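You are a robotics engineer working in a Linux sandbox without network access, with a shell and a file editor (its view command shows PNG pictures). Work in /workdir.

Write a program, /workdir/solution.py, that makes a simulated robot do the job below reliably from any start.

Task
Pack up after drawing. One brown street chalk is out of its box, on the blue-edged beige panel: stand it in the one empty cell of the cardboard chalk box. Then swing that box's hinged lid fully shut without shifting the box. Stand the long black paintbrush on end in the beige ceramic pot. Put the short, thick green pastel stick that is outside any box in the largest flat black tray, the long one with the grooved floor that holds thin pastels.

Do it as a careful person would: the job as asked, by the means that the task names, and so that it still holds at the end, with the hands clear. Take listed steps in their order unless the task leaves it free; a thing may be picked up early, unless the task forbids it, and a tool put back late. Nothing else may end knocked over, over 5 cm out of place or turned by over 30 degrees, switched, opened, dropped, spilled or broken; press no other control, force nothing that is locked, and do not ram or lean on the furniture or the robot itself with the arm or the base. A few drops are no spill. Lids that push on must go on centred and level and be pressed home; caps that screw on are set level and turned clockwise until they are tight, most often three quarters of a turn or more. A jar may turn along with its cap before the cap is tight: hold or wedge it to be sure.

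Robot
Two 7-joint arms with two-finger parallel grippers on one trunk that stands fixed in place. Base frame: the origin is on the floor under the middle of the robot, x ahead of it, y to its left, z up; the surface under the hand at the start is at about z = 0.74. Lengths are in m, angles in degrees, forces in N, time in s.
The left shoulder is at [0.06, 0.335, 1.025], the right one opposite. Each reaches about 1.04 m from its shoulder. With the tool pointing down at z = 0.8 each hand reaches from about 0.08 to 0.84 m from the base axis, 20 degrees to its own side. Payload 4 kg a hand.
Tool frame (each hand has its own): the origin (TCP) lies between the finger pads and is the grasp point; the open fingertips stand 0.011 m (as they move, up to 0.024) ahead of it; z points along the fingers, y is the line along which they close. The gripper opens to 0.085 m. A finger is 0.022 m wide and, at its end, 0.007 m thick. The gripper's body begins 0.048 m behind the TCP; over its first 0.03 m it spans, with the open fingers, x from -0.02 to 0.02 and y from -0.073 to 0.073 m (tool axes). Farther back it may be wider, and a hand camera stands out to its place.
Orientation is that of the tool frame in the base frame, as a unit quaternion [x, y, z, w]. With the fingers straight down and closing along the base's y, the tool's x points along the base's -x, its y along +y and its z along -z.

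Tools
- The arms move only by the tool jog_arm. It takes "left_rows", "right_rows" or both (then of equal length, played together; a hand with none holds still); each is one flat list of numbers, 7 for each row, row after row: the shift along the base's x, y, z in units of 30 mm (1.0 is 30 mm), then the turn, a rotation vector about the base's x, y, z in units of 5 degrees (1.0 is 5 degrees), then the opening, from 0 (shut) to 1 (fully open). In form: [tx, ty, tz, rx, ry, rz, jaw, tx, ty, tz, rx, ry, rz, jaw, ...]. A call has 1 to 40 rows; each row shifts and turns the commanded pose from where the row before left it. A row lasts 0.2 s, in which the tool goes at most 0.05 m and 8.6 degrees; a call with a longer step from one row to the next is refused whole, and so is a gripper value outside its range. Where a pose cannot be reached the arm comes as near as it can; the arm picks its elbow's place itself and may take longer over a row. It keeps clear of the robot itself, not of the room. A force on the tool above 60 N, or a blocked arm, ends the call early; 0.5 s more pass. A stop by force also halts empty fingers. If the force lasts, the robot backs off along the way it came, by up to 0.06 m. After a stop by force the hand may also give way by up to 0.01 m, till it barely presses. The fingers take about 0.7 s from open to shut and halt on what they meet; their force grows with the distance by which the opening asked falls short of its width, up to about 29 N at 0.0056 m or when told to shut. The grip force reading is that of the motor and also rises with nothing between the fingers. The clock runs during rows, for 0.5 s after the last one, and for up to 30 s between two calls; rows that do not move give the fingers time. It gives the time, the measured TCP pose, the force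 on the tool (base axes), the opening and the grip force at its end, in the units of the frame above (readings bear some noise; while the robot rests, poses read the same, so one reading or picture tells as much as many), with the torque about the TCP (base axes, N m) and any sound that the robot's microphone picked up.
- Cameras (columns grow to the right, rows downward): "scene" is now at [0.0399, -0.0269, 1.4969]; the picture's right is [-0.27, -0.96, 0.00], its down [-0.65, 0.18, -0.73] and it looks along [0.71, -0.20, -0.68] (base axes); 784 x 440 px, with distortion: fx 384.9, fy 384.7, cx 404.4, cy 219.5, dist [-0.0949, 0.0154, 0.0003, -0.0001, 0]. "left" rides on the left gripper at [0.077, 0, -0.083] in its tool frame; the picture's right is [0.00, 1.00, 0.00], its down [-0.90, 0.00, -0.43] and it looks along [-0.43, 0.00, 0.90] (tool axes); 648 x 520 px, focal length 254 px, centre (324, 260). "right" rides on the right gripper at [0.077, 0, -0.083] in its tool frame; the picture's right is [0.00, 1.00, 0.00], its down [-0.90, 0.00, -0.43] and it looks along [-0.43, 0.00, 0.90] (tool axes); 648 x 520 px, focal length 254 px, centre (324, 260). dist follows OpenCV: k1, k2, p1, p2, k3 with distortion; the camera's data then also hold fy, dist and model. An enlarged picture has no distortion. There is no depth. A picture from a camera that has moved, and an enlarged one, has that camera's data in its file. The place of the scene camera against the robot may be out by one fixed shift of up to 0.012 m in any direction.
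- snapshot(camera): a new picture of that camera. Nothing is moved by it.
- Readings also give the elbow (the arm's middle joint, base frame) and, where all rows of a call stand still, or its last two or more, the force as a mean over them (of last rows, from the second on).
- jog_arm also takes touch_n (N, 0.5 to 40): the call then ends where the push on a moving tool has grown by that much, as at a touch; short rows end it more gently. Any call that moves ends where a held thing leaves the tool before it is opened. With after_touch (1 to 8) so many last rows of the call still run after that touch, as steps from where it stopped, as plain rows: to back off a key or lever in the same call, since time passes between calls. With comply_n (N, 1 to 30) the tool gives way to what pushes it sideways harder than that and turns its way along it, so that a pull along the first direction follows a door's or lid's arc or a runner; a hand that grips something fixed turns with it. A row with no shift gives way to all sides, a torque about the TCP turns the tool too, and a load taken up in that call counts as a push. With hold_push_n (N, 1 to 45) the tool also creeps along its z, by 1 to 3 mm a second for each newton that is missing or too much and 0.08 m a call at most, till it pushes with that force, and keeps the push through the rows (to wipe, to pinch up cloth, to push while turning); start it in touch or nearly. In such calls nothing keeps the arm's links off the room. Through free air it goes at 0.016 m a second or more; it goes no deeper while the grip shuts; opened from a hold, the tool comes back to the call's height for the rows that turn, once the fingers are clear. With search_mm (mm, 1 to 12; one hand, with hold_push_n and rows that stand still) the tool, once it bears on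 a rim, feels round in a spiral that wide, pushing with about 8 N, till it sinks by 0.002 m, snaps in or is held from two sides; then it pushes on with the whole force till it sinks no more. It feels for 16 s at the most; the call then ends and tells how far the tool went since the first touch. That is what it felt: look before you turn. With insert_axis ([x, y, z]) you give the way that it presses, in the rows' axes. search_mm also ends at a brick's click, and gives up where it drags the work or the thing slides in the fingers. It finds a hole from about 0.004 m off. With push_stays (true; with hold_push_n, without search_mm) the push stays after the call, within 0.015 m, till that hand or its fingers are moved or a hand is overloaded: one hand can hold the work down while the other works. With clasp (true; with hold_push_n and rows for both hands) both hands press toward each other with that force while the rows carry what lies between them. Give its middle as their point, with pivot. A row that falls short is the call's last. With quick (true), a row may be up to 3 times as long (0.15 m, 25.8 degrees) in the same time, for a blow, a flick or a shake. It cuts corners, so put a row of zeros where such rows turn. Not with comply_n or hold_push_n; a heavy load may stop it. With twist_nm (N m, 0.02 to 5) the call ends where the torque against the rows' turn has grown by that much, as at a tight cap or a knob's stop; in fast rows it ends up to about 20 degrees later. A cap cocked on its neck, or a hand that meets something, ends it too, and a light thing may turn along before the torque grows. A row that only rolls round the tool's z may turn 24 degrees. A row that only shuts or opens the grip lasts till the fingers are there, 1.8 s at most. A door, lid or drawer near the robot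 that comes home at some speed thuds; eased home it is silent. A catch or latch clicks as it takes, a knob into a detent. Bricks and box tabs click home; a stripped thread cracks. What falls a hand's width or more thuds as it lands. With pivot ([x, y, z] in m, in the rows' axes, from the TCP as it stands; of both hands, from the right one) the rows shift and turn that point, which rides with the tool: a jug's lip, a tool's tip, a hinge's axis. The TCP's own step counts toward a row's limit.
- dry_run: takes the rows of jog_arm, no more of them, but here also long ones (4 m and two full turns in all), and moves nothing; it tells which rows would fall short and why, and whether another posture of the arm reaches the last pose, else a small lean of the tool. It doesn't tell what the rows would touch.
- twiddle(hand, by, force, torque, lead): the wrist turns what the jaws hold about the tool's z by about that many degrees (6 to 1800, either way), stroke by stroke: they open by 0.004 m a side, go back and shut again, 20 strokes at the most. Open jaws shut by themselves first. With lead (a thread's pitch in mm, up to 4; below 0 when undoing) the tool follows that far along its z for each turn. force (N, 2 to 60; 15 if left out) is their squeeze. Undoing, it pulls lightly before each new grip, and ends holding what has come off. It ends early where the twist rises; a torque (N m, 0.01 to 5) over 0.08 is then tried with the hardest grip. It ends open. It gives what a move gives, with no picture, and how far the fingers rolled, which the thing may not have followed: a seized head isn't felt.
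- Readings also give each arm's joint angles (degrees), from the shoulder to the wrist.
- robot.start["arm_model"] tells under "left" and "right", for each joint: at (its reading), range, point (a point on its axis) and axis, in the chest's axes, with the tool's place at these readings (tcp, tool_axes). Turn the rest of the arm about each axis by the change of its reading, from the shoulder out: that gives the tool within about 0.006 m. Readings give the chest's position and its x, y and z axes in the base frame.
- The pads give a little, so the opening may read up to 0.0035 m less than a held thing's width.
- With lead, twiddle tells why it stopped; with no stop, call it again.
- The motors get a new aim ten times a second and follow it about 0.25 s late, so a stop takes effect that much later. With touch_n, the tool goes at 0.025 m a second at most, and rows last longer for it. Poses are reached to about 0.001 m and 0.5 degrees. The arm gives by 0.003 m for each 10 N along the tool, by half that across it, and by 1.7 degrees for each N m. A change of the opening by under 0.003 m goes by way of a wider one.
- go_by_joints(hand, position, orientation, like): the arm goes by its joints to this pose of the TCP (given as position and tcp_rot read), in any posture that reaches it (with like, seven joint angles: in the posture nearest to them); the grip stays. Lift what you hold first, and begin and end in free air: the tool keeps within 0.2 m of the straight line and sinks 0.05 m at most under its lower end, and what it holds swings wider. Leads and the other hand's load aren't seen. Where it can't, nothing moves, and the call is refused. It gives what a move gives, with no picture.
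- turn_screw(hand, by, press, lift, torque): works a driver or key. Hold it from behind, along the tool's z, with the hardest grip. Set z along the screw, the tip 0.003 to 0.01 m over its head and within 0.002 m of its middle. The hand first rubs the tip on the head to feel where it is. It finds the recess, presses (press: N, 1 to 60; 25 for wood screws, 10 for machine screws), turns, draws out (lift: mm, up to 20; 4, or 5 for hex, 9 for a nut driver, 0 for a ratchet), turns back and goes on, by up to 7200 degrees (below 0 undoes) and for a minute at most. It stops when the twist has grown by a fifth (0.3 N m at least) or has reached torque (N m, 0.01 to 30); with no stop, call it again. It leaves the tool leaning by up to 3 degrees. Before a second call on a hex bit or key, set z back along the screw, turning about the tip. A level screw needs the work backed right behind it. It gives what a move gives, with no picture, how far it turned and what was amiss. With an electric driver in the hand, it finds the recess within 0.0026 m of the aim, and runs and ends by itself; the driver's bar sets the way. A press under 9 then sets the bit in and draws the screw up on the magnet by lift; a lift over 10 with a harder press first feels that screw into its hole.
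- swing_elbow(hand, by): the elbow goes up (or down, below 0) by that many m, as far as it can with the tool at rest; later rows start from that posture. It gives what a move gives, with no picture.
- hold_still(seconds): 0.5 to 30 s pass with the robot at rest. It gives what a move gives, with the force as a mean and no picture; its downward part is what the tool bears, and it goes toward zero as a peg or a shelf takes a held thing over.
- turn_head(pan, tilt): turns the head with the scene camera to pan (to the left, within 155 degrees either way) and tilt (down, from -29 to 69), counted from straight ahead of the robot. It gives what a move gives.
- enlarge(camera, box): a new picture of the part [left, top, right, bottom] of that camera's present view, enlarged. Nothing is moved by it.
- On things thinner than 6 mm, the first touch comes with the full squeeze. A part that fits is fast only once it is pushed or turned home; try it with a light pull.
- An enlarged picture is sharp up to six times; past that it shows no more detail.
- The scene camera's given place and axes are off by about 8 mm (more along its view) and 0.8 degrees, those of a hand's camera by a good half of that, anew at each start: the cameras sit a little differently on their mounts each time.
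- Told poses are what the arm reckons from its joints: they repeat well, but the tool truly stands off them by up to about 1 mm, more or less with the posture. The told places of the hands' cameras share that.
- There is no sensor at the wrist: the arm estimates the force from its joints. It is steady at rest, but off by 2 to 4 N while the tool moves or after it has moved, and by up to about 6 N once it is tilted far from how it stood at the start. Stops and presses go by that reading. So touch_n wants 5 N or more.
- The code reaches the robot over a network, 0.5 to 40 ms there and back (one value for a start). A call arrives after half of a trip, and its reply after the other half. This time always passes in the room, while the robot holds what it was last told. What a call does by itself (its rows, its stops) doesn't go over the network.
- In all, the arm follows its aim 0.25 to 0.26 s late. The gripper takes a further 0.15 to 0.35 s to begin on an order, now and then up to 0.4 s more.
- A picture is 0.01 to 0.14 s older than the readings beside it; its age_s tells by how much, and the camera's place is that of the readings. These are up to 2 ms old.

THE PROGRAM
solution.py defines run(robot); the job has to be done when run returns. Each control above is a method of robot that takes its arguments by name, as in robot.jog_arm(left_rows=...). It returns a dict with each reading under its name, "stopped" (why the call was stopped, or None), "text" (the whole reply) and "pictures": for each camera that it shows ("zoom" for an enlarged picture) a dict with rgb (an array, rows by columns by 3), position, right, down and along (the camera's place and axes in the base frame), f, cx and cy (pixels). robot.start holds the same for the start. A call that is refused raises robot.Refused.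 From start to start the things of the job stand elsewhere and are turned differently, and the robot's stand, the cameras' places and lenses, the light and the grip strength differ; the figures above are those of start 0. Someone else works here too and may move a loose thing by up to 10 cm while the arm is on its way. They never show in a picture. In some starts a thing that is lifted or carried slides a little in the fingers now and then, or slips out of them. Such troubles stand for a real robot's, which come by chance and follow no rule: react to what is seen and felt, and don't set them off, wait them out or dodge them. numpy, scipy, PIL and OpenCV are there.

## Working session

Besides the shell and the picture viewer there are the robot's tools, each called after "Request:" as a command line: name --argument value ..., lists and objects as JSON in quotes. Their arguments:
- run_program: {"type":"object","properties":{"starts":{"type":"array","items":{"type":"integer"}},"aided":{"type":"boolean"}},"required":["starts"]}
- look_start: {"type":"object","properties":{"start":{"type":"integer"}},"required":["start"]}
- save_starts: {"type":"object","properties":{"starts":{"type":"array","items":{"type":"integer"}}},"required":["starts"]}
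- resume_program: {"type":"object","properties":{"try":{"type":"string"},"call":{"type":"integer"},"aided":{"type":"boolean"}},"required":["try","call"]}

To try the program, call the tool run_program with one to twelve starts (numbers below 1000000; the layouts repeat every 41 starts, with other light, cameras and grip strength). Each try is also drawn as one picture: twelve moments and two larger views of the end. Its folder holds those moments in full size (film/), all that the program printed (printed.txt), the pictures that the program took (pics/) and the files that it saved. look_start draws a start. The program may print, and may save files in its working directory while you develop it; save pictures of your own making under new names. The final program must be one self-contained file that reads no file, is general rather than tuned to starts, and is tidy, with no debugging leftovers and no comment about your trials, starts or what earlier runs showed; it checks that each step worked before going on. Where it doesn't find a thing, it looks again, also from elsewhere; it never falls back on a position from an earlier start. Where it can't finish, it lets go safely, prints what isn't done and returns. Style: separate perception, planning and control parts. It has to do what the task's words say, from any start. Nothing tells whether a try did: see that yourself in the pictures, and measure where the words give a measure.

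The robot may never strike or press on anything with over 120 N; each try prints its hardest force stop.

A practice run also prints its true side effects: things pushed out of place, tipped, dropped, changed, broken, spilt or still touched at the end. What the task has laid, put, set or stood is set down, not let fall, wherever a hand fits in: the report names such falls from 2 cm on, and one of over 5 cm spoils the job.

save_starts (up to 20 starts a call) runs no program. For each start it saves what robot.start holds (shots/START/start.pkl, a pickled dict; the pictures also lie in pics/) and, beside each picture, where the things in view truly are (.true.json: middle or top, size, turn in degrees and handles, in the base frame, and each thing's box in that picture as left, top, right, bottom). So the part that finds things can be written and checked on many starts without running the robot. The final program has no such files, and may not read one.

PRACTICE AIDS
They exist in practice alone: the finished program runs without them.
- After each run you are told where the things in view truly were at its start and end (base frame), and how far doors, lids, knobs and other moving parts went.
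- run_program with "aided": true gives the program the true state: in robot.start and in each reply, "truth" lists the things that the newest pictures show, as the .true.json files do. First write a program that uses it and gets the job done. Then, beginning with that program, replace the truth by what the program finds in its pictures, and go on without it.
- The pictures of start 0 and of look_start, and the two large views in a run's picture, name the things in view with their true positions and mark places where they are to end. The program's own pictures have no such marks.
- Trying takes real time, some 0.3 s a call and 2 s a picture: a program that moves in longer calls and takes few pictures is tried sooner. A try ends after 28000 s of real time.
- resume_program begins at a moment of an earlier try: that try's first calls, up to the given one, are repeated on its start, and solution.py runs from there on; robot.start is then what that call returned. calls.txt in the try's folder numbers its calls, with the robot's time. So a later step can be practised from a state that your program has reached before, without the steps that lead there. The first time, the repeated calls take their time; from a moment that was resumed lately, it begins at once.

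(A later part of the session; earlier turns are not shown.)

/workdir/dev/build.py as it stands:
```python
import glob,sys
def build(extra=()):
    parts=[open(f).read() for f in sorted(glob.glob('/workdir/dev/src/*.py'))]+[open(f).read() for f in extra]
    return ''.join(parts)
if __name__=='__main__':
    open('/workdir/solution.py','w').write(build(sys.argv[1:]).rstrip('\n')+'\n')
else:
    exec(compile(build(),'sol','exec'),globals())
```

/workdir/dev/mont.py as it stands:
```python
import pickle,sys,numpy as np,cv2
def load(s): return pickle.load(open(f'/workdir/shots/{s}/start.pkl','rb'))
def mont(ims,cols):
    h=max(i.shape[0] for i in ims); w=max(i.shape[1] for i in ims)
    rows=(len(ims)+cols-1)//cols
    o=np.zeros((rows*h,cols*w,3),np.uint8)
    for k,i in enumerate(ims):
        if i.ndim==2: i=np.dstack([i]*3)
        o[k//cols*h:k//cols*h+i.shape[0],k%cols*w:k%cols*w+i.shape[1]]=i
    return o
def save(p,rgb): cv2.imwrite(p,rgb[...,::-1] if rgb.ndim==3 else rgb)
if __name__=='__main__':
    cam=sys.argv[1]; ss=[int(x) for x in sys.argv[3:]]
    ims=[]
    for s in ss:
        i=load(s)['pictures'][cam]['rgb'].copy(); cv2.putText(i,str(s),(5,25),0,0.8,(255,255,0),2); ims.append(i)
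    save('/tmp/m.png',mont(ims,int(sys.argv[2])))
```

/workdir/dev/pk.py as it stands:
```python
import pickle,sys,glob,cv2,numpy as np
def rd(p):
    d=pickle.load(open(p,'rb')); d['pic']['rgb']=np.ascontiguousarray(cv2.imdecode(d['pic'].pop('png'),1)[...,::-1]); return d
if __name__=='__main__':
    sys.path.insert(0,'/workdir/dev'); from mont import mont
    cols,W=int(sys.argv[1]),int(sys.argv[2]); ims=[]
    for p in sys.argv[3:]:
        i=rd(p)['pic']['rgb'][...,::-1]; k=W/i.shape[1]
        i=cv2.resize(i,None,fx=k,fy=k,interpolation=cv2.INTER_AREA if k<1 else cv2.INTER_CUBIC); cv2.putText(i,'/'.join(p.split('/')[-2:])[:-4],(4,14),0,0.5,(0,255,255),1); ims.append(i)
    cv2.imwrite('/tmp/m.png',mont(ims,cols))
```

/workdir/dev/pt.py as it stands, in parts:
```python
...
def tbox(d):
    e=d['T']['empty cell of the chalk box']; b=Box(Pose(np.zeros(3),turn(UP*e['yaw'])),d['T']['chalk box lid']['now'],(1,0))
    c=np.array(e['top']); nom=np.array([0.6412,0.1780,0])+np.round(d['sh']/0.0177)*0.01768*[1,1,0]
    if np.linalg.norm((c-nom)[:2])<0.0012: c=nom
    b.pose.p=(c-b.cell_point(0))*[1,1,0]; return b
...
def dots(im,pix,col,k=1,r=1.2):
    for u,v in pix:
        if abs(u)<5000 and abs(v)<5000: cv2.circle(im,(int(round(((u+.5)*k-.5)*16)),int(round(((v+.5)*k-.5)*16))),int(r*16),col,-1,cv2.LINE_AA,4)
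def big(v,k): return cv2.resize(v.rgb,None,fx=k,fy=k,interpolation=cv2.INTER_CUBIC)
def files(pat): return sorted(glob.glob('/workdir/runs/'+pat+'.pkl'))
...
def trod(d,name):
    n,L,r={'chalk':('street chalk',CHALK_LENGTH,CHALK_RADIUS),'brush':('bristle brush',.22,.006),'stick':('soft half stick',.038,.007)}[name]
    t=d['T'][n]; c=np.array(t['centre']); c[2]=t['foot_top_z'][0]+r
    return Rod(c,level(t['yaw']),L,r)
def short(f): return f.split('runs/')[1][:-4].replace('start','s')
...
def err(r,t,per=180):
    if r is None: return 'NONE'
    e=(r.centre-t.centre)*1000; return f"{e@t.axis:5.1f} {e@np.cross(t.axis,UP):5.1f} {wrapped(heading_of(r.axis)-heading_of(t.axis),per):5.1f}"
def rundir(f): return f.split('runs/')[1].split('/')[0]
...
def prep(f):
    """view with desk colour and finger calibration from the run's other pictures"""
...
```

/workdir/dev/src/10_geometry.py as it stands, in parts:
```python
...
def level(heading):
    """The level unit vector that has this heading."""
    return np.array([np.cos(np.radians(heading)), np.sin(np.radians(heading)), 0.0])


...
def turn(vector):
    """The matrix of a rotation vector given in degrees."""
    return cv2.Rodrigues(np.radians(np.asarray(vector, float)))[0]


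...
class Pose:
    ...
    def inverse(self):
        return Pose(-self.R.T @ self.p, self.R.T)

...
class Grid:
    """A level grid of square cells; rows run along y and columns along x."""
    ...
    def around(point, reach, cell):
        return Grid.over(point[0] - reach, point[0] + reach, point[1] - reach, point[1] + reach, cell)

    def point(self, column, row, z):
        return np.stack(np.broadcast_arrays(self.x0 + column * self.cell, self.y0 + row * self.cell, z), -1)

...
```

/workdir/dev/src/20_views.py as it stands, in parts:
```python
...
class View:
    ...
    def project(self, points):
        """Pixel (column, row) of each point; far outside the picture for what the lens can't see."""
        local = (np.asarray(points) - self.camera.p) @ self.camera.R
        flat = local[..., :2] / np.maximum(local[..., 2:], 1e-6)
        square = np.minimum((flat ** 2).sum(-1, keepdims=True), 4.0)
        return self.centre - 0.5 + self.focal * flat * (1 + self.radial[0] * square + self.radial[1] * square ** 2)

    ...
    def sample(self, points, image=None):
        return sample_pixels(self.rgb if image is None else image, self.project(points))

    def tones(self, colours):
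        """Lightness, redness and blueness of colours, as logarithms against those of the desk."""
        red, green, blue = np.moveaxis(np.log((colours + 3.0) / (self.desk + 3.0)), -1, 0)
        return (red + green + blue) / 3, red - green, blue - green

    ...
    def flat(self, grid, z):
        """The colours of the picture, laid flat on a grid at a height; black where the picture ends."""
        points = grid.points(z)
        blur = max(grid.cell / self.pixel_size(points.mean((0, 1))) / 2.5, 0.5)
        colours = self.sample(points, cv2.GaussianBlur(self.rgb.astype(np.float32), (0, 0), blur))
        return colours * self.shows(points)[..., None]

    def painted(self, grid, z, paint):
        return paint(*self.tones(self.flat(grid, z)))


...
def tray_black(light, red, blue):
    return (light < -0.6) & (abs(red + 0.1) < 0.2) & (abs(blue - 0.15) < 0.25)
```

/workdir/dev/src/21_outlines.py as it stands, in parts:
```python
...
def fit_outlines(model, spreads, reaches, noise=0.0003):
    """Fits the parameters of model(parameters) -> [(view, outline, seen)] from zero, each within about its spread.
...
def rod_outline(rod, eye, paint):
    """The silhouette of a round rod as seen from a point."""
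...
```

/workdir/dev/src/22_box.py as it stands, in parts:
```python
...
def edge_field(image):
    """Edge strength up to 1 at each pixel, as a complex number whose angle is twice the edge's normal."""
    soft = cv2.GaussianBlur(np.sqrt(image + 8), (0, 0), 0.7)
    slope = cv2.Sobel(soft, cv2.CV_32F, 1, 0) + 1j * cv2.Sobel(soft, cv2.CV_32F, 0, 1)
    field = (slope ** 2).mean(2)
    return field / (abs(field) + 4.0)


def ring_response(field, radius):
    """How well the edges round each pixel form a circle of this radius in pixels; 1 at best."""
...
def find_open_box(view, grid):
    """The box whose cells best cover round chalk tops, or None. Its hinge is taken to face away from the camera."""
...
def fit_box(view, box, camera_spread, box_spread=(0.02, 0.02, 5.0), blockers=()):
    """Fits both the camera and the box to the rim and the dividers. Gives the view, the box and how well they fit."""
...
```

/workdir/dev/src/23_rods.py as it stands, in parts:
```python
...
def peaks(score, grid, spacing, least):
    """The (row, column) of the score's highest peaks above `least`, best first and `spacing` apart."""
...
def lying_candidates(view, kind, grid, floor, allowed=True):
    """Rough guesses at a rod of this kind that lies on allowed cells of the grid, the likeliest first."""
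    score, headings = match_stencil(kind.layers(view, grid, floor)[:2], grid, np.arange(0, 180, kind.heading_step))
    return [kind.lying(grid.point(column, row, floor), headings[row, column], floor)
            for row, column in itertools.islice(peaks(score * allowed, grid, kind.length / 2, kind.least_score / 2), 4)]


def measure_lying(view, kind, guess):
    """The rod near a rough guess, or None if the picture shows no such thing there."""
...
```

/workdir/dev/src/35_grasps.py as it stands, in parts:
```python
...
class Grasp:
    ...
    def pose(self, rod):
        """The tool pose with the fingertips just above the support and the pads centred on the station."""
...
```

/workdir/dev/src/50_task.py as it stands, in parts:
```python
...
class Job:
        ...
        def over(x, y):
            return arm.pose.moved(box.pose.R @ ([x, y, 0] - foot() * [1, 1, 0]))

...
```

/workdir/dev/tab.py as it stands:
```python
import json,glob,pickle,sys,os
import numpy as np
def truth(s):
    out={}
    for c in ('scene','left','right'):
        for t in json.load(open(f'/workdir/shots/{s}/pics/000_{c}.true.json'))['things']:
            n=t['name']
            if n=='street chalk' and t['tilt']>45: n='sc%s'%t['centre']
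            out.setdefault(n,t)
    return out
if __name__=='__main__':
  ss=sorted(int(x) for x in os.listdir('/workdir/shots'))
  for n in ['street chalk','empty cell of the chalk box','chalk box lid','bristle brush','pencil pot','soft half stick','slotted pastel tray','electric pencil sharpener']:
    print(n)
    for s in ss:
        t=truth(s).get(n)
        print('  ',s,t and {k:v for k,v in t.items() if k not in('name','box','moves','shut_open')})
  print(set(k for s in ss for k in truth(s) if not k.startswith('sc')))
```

```bash
cd /workdir/dev; cat > t.py <<'E'
from pt import *
def refine(view,rod):
    seen=replace(rod,length=CHALK_LENGTH-0.0025)
    def placed(values):
        return replace(seen,centre=seen.centre+values[:3],axis=turn(UP*values[3])@seen.axis,length=seen.length+values[4],radius=seen.radius+values[5])
    values,share=fit_outlines(lambda values:[(view,rod_outline(placed(values),view.camera.p,chalk_brown),all_seen)],[.01,.01,.01,6,FREE,FREE/2],(0.005,0.003,0.002,0.0012,0.001))
    return placed(values),share
for f in files('01[23]*/*rod_chalk*')+files('013*/*at_chalk*')[:4]:
    d,v=prep(f); t=trod(d,'chalk'); out=short(f)[4:10]+f' z{t.foot_z:.3f}'
    for floor in (0.74,0.749):
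        c=lying_candidates(v,CHALK,Grid.around(t.centre,0.15,0.002),floor); r=measure_lying(v,CHALK,c[0])
        out+=f'| s{B.SCORE:.2f}'
        if r is None: continue
        FREE=0.0001
        r2,sh=refine(v,r); out+=f' {err(r2,t)} dz{(r2.centre[2]-t.centre[2])*1000:5.1f} {sh:.2f}'
    print(out,flush=True)
E
python3 t.py | grep -v s[56]/1[15]
```

```text
('012_start0', 'left') share 0.94 [-2.5  0.7  5.3]
s0/10_ z0.749| s1.00   0.7   0.3  -0.0 dz  3.5 0.95| s0.98   0.7   0.3  -0.0 dz  3.7 0.95
s0/11_ z0.749| s0.67   0.9  -1.1  -0.0 dz  1.8 0.97| s0.79   0.9  -1.1  -0.0 dz  1.8 0.97
s0/14_ z0.740| s0.81   0.1  -0.4  -0.4 dz  2.4 0.94| s0.78   0.2  -0.3  -0.4 dz  2.7 0.94
s0/15_ z0.740| s0.96   3.1   0.2  -0.4 dz  3.7 0.98| s0.91   3.1   0.2  -0.4 dz  3.8 0.98
s0/16_ z0.740| s0.95   2.3  -0.7  -0.3 dz  0.9 1.00| s0.91   2.4  -0.7  -0.3 dz  0.9 1.00
('013_start1', 'left') share 0.94 [ 2.1 -2.1  7.6]
s1/10_ z0.749| s0.98   1.2   0.7   0.1 dz -0.6 0.96| s0.92   1.2   0.8   0.1 dz -0.4 0.96
s1/11_ z0.749| s0.57  -1.9  -0.9   0.1 dz  5.7 0.99| s0.75  -1.9  -0.9   0.1 dz  5.8 0.99
s1/14_ z0.740| s0.79  -0.1  -0.7   0.3 dz  2.3 0.97| s0.75  -0.1  -0.7   0.3 dz  2.4 0.97
s1/15_ z0.740| s0.94   0.5  -0.6   0.2 dz  2.7 0.98| s0.89   0.5  -0.6   0.1 dz  2.9 0.98
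s1/16_ z0.740| s0.94   0.0  -0.3   0.4 dz  1.4 0.85| s0.90   0.0  -0.3   0.4 dz  1.4 0.85
('013_start3', 'left') share 0.9 [7.1 2.7 5.9]
s3/10_ z0.749| s0.98  -0.3   1.0  -0.1 dz  3.1 0.95| s0.94  -0.3   1.0  -0.1 dz  3.4 0.96
s3/11_ z0.749| s0.64  -0.4  -0.9  -0.2 dz  4.3 0.99| s0.80  -0.4  -0.9  -0.2 dz  4.4 0.99
s3/14_ z0.740| s0.91   0.0   0.3   0.3 dz  2.6 0.98| s0.85   0.0   0.4   0.3 dz  2.7 0.98
s3/15_ z0.740| s0.96   0.9   0.5   0.2 dz  2.8 1.00| s0.92   1.0   0.5   0.2 dz  3.0 0.99
s3/16_ z0.740| s0.92   0.2  -0.3   0.4 dz  1.5 0.78| s0.93   0.2  -0.4   0.4 dz  1.6 0.78
('013_start4', 'left') share 0.89 [-2.8  0.3 -2.3]
s4/10_ z0.749| s1.00  -0.8  -0.3  -0.0 dz  3.8 0.94| s0.97  -0.8  -0.2  -0.0 dz  4.0 0.95
s4/11_ z0.749| s0.60  -1.5  -0.2  -0.2 dz  4.6 0.98| s0.77  -1.5  -0.2  -0.2 dz  4.7 0.97
s4/14_ z0.740| s0.84  -1.0   0.3  -0.3 dz  2.1 0.97| s0.77  -1.0   0.3  -0.3 dz  2.2 0.95
s4/15_ z0.740| s0.95  -0.1   1.5  -0.4 dz  3.0 0.99| s0.90  -0.1   1.5  -0.4 dz  3.2 0.99
s4/16_ z0.740| s0.93  -0.2   0.8   0.1 dz  1.4 0.99| s0.91  -0.2   0.8   0.0 dz  1.5 0.99
('013_start5', 'left') share 0.92 [ 1.1  0.5 -4.7]
s5/10_ z0.749| s0.98   2.1   1.0  -0.2 dz  0.6 0.95| s0.91   2.1   1.0  -0.3 dz  0.8 0.95
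s5/14_ z0.740| s0.77  -0.0   0.0  -0.6 dz  1.5 0.96| s0.69  -0.0   0.0  -0.6 dz  1.6 0.96
s5/16_ z0.740| s0.91  -0.8   1.1  -0.0 dz -0.9 0.79| s0.89  -0.8   1.1   0.0 dz -0.7 0.79
('013_start6', 'left') share 0.89 [-0.2 -1.3 -3.3]
s6/10_ z0.749| s0.99  -0.1  -0.3  -0.0 dz  1.1 0.96| s0.95  -0.1  -0.3  -0.1 dz  1.3 0.96
s6/14_ z0.740| s0.79  -0.7  -0.8   0.1 dz  2.6 0.97| s0.72  -0.7  -0.8   0.1 dz  2.7 0.96
s6/16_ z0.740| s0.93  -0.0  -0.3   0.3 dz  0.9 0.88| s0.91   0.0  -0.3   0.3 dz  0.9 0.88
s1/12_ z0.749| s0.45  -0.4  -0.3   0.1 dz  1.2 0.97| s0.66  -0.4  -0.2   0.1 dz  1.2 0.98
s1/17_ z0.740| s0.78  -0.2  -0.2   0.5 dz  1.6 0.95| s0.89  -0.2  -0.2   0.5 dz  1.7 0.95
s3/12_ z0.749| s0.48   0.4  -0.6  -0.1 dz  1.3 0.99| s0.71   0.4  -0.6  -0.1 dz  1.3 0.99
s3/17_ z0.740| s0.79  -0.3  -0.5   0.3 dz  0.7 1.00| s0.89  -0.2  -0.5   0.3 dz  0.7 1.00
```

```bash
cd /workdir/dev; cat > t.py <<'E'
from pt import *
# bowl and pot circles by triangulation from hand + registered head views
def reg(f):
    d,v=prep(f); b=find_open_box(v,Grid.around([0.65,0.13],0.2,0.002)); v2,b2,sh=fit_box(v,b,SCENE_CAMERA_SPREAD)
    return d,replace(v2,camera=tbox(d).pose@b2.pose.inverse()@v2.camera),v
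ims=[]
for f in files('01[23]*[013456]/04_survey*'):
    d,v,v0=reg(f); sh=d['sh']*[1,1,0]; fix=v0.camera.inverse()@v.camera
    out=short(f)[:7]
    for k in (CHALK,BRUSH,STICK):
        t=trod(d,k.name); r=measure_lying(v,k,t); out+=f' {((r.centre-t.centre)*1000).round()[:2]}'
    g=Grid.over(*WORK_AREA,0.0015); t0=time.time()
    F=edge_field(v.flat(g,POT_RIM_Z)); R=ring_response(F,POT_RADIUS/g.cell)+ring_response(F,POT_BORE/g.cell)
    pk=list(itertools.islice(peaks(R,g,0.03,0),3)); p=np.array(d['T']['pencil pot']['centre'])
    out+=' pot '+' '.join(f'{R[r,c]:.2f}{((g.point(c,r,0)-p)[:2]*1000).round()}' for r,c in pk)
    F=edge_field(v.flat(g,0.80)); best=[]
    for rad in np.arange(0.06,0.085,0.002):
        R=ring_response(F,rad/g.cell); r,c=np.unravel_index(R.argmax(),R.shape); best.append((round(float(R[r,c]),2),round(rad,3),(g.point(c,r,0)-sh)[:2].round(3)))
    print(out,'bowl',*max(best,key=lambda b:b[0]))
    if len(ims)<2:
        gg=Grid.over(.45,1.3,-.5,.45,0.002)
        a=np.dstack([v.painted(gg,z,sharpener_teal)|v.painted(gg,z,bottle_blue) for z in (0.745,0.80,0.855)]).astype(np.uint8)*255
        ims.append(np.rot90(a))
        ims.append(np.rot90(cv2.medianBlur(v.painted(gg,0.74,desk_wood).astype(np.uint8)*255,5)))
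save('/tmp/m.png',mont(ims,2))
E
python3 t.py; python3 -c "
from tab import truth
T=truth(0)
for k,v in T.items():
    if not k.startswith('sc'): print(k,{a:b for a,b in v.items() if a not in('name','box')})" | cut -c1-200
```

```text
012_s0/ [-2. -2.] [1. 0.] [ 3. -1.] pot 1.50[4. 0.] 0.83[-216.   50.] 0.78[-209.   80.] bowl 0.86 0.074 [ 0.805 -0.156]
013_s1/ [-1. -2.] [3. 1.] [2. 0.] pot 1.52[7. 0.] 0.83[-257.  -27.] 0.78[-250.    3.] bowl 0.87 0.076 [ 0.804 -0.154]
013_s3/ [-0. -2.] [3. 0.] [ 2. -1.] pot 1.47[5. 0.] 0.84[-212.  -57.] 0.81[236. 597.] bowl 0.88 0.076 [ 0.802 -0.156]
013_s4/ [-0. -0.] [3. 2.] [ 1. -1.] pot 1.45[ 6. -1.] 0.87[-188.   78.] 0.81[-180.  109.] bowl 0.84 0.076 [ 0.802 -0.156]
013_s5/ [ 1. -0.] [3. 1.] [ 2. -1.] pot 1.44[ 9. -1.] 0.84[-284.  102.] 0.79[-274.  135.] bowl 0.86 0.076 [ 0.804 -0.154]
013_s6/ [-2. -2.] [2. 0.] [ 2. -0.] pot 1.56[5. 1.] 0.84[-280.   85.] 0.79[ 95. 161.] bowl 0.82 0.074 [ 0.805 -0.156]
street chalk {'centre': [0.969, 0.212, 0.761], 'size': [0.071, 0.025, 0.025], 'yaw': -135.0, 'tilt': 0, 'foot_top_z': [0.749, 0.774]}
empty cell of the chalk box {'top': [0.641, 0.178, 0.743], 'size': [0.028, 0.027], 'yaw': -135.0}
chalk box lid {'centre': [0.7, 0.078, 0.875], 'handles': [[0.707, 0.071, 0.928]], 'moves': 'turns', 'axis': [0.71, 0.71, 0.0], 'pivot': [0.691, 0.086, 0.816], 'now': 101.0, 'shut_open': [0.0, 112.0]}
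bristle brush {'centre': [0.677, -0.121, 0.746], 'size': [0.22, 0.012, 0.012], 'yaw': -127.0, 'tilt': 0, 'foot_top_z': [0.74, 0.752]}
pencil pot {'centre': [0.945, -0.206, 0.788], 'size': [0.074, 0.072, 0.095], 'yaw': 56.0, 'tilt': 0, 'foot_top_z': [0.74, 0.835]}
soft half stick {'centre': [0.479, -0.095, 0.747], 'size': [0.038, 0.014, 0.014], 'yaw': -171.0, 'tilt': 0, 'foot_top_z': [0.74, 0.754]}
slotted pastel tray {'top': [0.938, -0.541, 0.752], 'size': [0.23, 0.444], 'yaw': -135.0}
electric pencil sharpener {'centre': [0.601, -0.297, 0.801], 'size': [0.092, 0.1, 0.122], 'yaw': -135.0, 'tilt': 0, 'foot_top_z': [0.74, 0.862]}
shavings tray {'centre': [0.592, -0.288, 0.765], 'size': [0.07, 0.106, 0.038], 'yaw': -135.0, 'tilt': 0, 'foot_top_z': [0.746, 0.784]}
```

View /tmp/m.png

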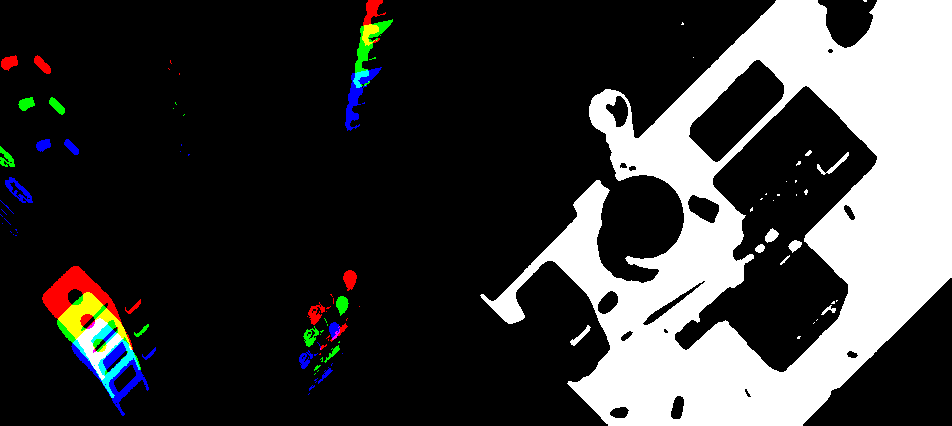

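```bash
cd /workdir/dev; cat >> pt.py <<'E'
_fx={}
def reg(f):
    d,v=prep(f); k=rundir(f)
    if k not in _fx:
        d0,v0=prep(files(k+'/04_sur*')[0]); b=find_open_box(v0,Grid.around([0.65,0.13],0.2,0.002)); v2,b2,sh=fit_box(v0,b,SCENE_CAMERA_SPREAD)
        _fx[k]=v0.camera.inverse()@tbox(d0).pose@b2.pose.inverse()@v2.camera
    return d,replace(v,camera=v.camera@_fx[k])
E
cat > t.py <<'E'
from pt import *
ims=[]
for f in files('013*[1345]/07_tile*')+files('013*[1345]/10_rod*'):
    d,v=reg(f) if 'scene' in f else prep(f); p=np.array(d['T']['pencil pot']['centre'])
    g=Grid.around(p,0.06,0.0004); im=v.flat(g,POT_RIM_Z).astype(np.uint8)
    for r in (POT_BORE,POT_RADIUS): cv2.circle(im,(150,150),int(r/g.cell),(255,0,0),1,cv2.LINE_AA)
    ims.append(im)
save('/tmp/m.png',mont(ims,4))
for s in '135':
  for z in (0.79,0.80,0.81,0.82):
    out=''
    for d,v in (reg(files(f'013*{s}/04_sur*')[0]),prep(files(f'013*{s}/01_start*')[0])):
        sh=d['sh']*[1,1,0]; g=Grid.around(np.array([0.81,-0.16,0])+sh,0.15,0.0015); F=edge_field(v.flat(g,z)); best=[]
        for rad in np.arange(0.066,0.085,0.001):
            R=ring_response(F,rad/g.cell); r,c=np.unravel_index(R.argmax(),R.shape); best.append((round(float(R[r,c]),2),round(float(rad),3),(g.point(c,r,0)-sh)[:2].round(3)))
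        out+=str(max(best,key=lambda b:b[0]))
    print(z,out)
E
python3 t.py
```

```text
('013_start1', 'left') share 0.94 [ 2.1 -2.1  7.6]
('013_start3', 'left') share 0.9 [7.1 2.7 5.9]
('013_start4', 'left') share 0.89 [-2.8  0.3 -2.3]
('013_start5', 'left') share 0.92 [ 1.1  0.5 -4.7]
('013_start1', 'right') share 0.82 [-3.6  0.  -6.9]
0.79 (0.87, 0.077, array([ 0.814, -0.157]))(0.82, 0.075, array([ 0.813, -0.158]))
0.8 (0.86, 0.076, array([ 0.802, -0.156]))(0.82, 0.076, array([ 0.798, -0.158]))
0.81 (0.86, 0.073, array([ 0.795, -0.154]))(0.83, 0.074, array([ 0.788, -0.158]))
0.82 (0.86, 0.074, array([ 0.782, -0.151]))(0.83, 0.072, array([ 0.777, -0.158]))
('013_start3', 'right') share 0.85 [ 5.1 -7.2  4.9]
0.79 (0.88, 0.077, array([ 0.814, -0.158]))(0.76, 0.079, array([ 0.816, -0.154]))
0.8 (0.88, 0.076, array([ 0.802, -0.156]))(0.77, 0.077, array([ 0.802, -0.153]))
0.81 (0.87, 0.073, array([ 0.794, -0.154]))(0.76, 0.072, array([ 0.795, -0.153]))
0.82 (0.88, 0.074, array([ 0.78 , -0.151]))(0.76, 0.071, array([ 0.782, -0.151]))
('013_start5', 'right') share 0.77 [ 1.1 -2.6 -2.2]
0.79 (0.85, 0.077, array([ 0.814, -0.157]))(0.8, 0.077, array([ 0.806, -0.156]))
0.8 (0.84, 0.074, array([ 0.806, -0.156]))(0.81, 0.075, array([ 0.794, -0.156]))
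0.81 (0.86, 0.075, array([ 0.792, -0.152]))(0.81, 0.073, array([ 0.782, -0.156]))
0.82 (0.86, 0.074, array([ 0.782, -0.151]))(0.81, 0.071, array([ 0.77 , -0.156]))
```

View /tmp/m.png

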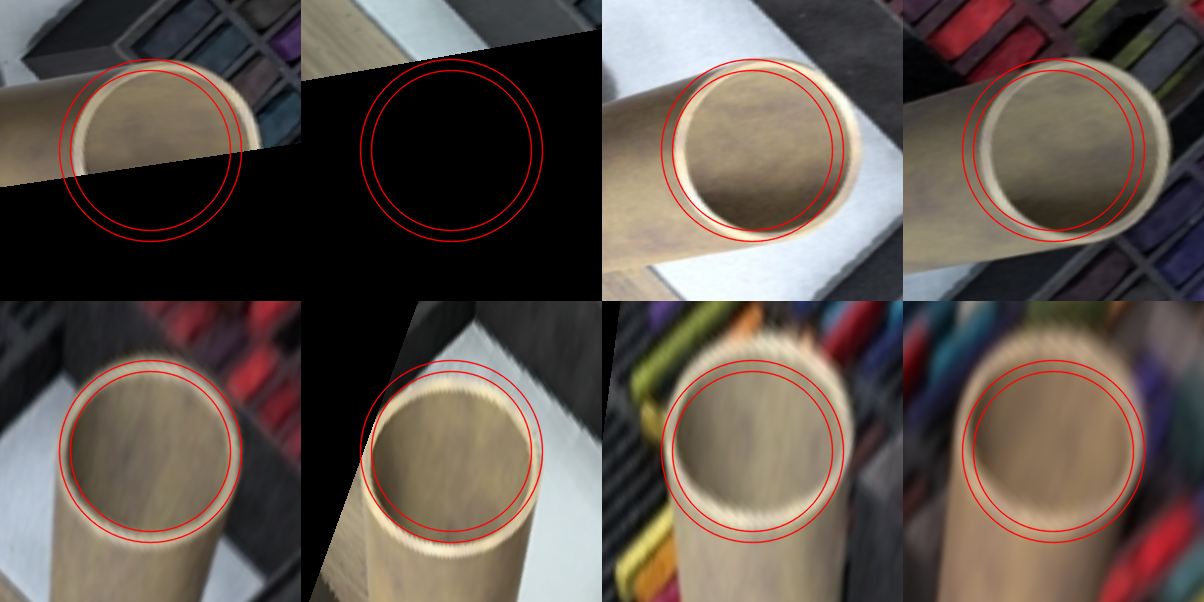

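```bash
cd /workdir/dev; cat > t.py <<'E'
from pt import *
ims=[]
for f in files('01[23]*[0456]/07_tile*'):
    d,v=reg(f); p=np.array(d['T']['pencil pot']['centre'])*[1,1,0]; k=3; im=big(v,k)
    for z,r in((0.74,0.035),(0.835,0.0365)): dots(im,v.project(np.array([p+UP*z+r*level(a) for a in range(0,360,8)])),(255,0,0),k)
    c=(v.project(p+UP*0.79)*k).astype(int); im=cv2.copyMakeBorder(im,400,400,400,400,0); ims.append(im[c[1]+80:c[1]+720,c[0]+200:c[0]+600])
    for n in('hard pastel',):
        pass
save('/tmp/m.png',mont(ims,4))
E
python3 t.py
```

```text
(no output)
```

View /tmp/m.png

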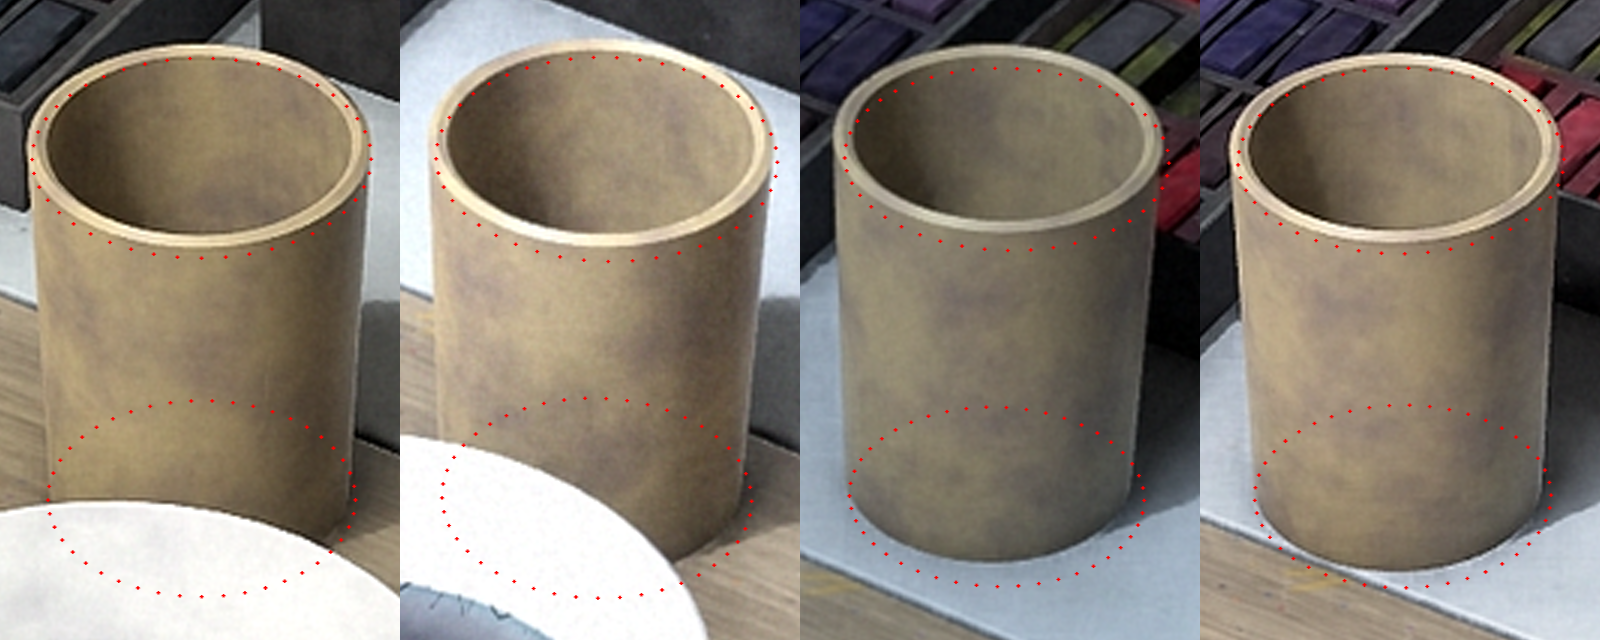

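```bash
cd /workdir/dev; cat > t.py <<'E'
from pt import *
GROOVE=0.0115
def grooves(view,grid):
    light,red,blue=view.tones(view.flat(grid,TRAY_FLOOR_Z))
    black=tray_black(light,red,blue)
    return light,black
ims=[]
for f in files('013*[15]/04_sur*')+files('013*[15]/07_tile*')+files('01[23]*[05]/*over_tray*'):
    d,v=reg(f) if 'scene' in f else prep(f); sh=d['sh']*[1,1,0]
    g=Grid.around(np.array([0.86,-0.46,0])+sh,0.2,0.001); light,black=grooves(v,g)
    im=np.clip(v.flat(g,TRAY_FLOOR_Z)*1.8,0,255).astype(np.uint8); im[~black]=im[~black]//2+np.array([100,0,0],np.uint8); ims.append(np.rot90(im))
    a,c=np.meshgrid(np.linspace(-0.03,0.03,30),np.arange(-0.1,0.1,0.0005))
    P=np.array([0.938,-0.541,0.752])+sh+level(-45)*(a[...,None]-0.06)+c[...,None]*level(45)
    prof=np.log(v.sample(P).mean(2)+3.).mean(1); F=abs(np.fft.rfft((prof-prof.mean())*np.hanning(400),8000)); fr=np.fft.rfftfreq(8000,0.0005); k=(F*(fr>50)).argmax(); print(short(f),1/fr[k],F[k]/100)
save('/tmp/m.png',mont(ims,3))
E
python3 t.py
```

```text
013_s1/04_survey_sceneZ 0.005698005698005698 0.2295884110673379
013_s5/04_survey_sceneZ 0.01990049751243781 0.1894601028986024
013_s1/07_tile_sceneZ 0.005706134094151213 0.4151940941081345
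013_s5/07_tile_sceneZ 0.005706134094151213 0.3735403267044289
('012_start0', 'right') share 0.53 [ 3.7  4.5 15.2]
012_s0/43_over_tray_right 0.01904761904761905 0.23606281958071437
('013_start5', 'right') share 0.77 [ 1.1 -2.6 -2.2]
013_s5/44_over_tray_right 0.01990049751243781 0.17661119041205653
```

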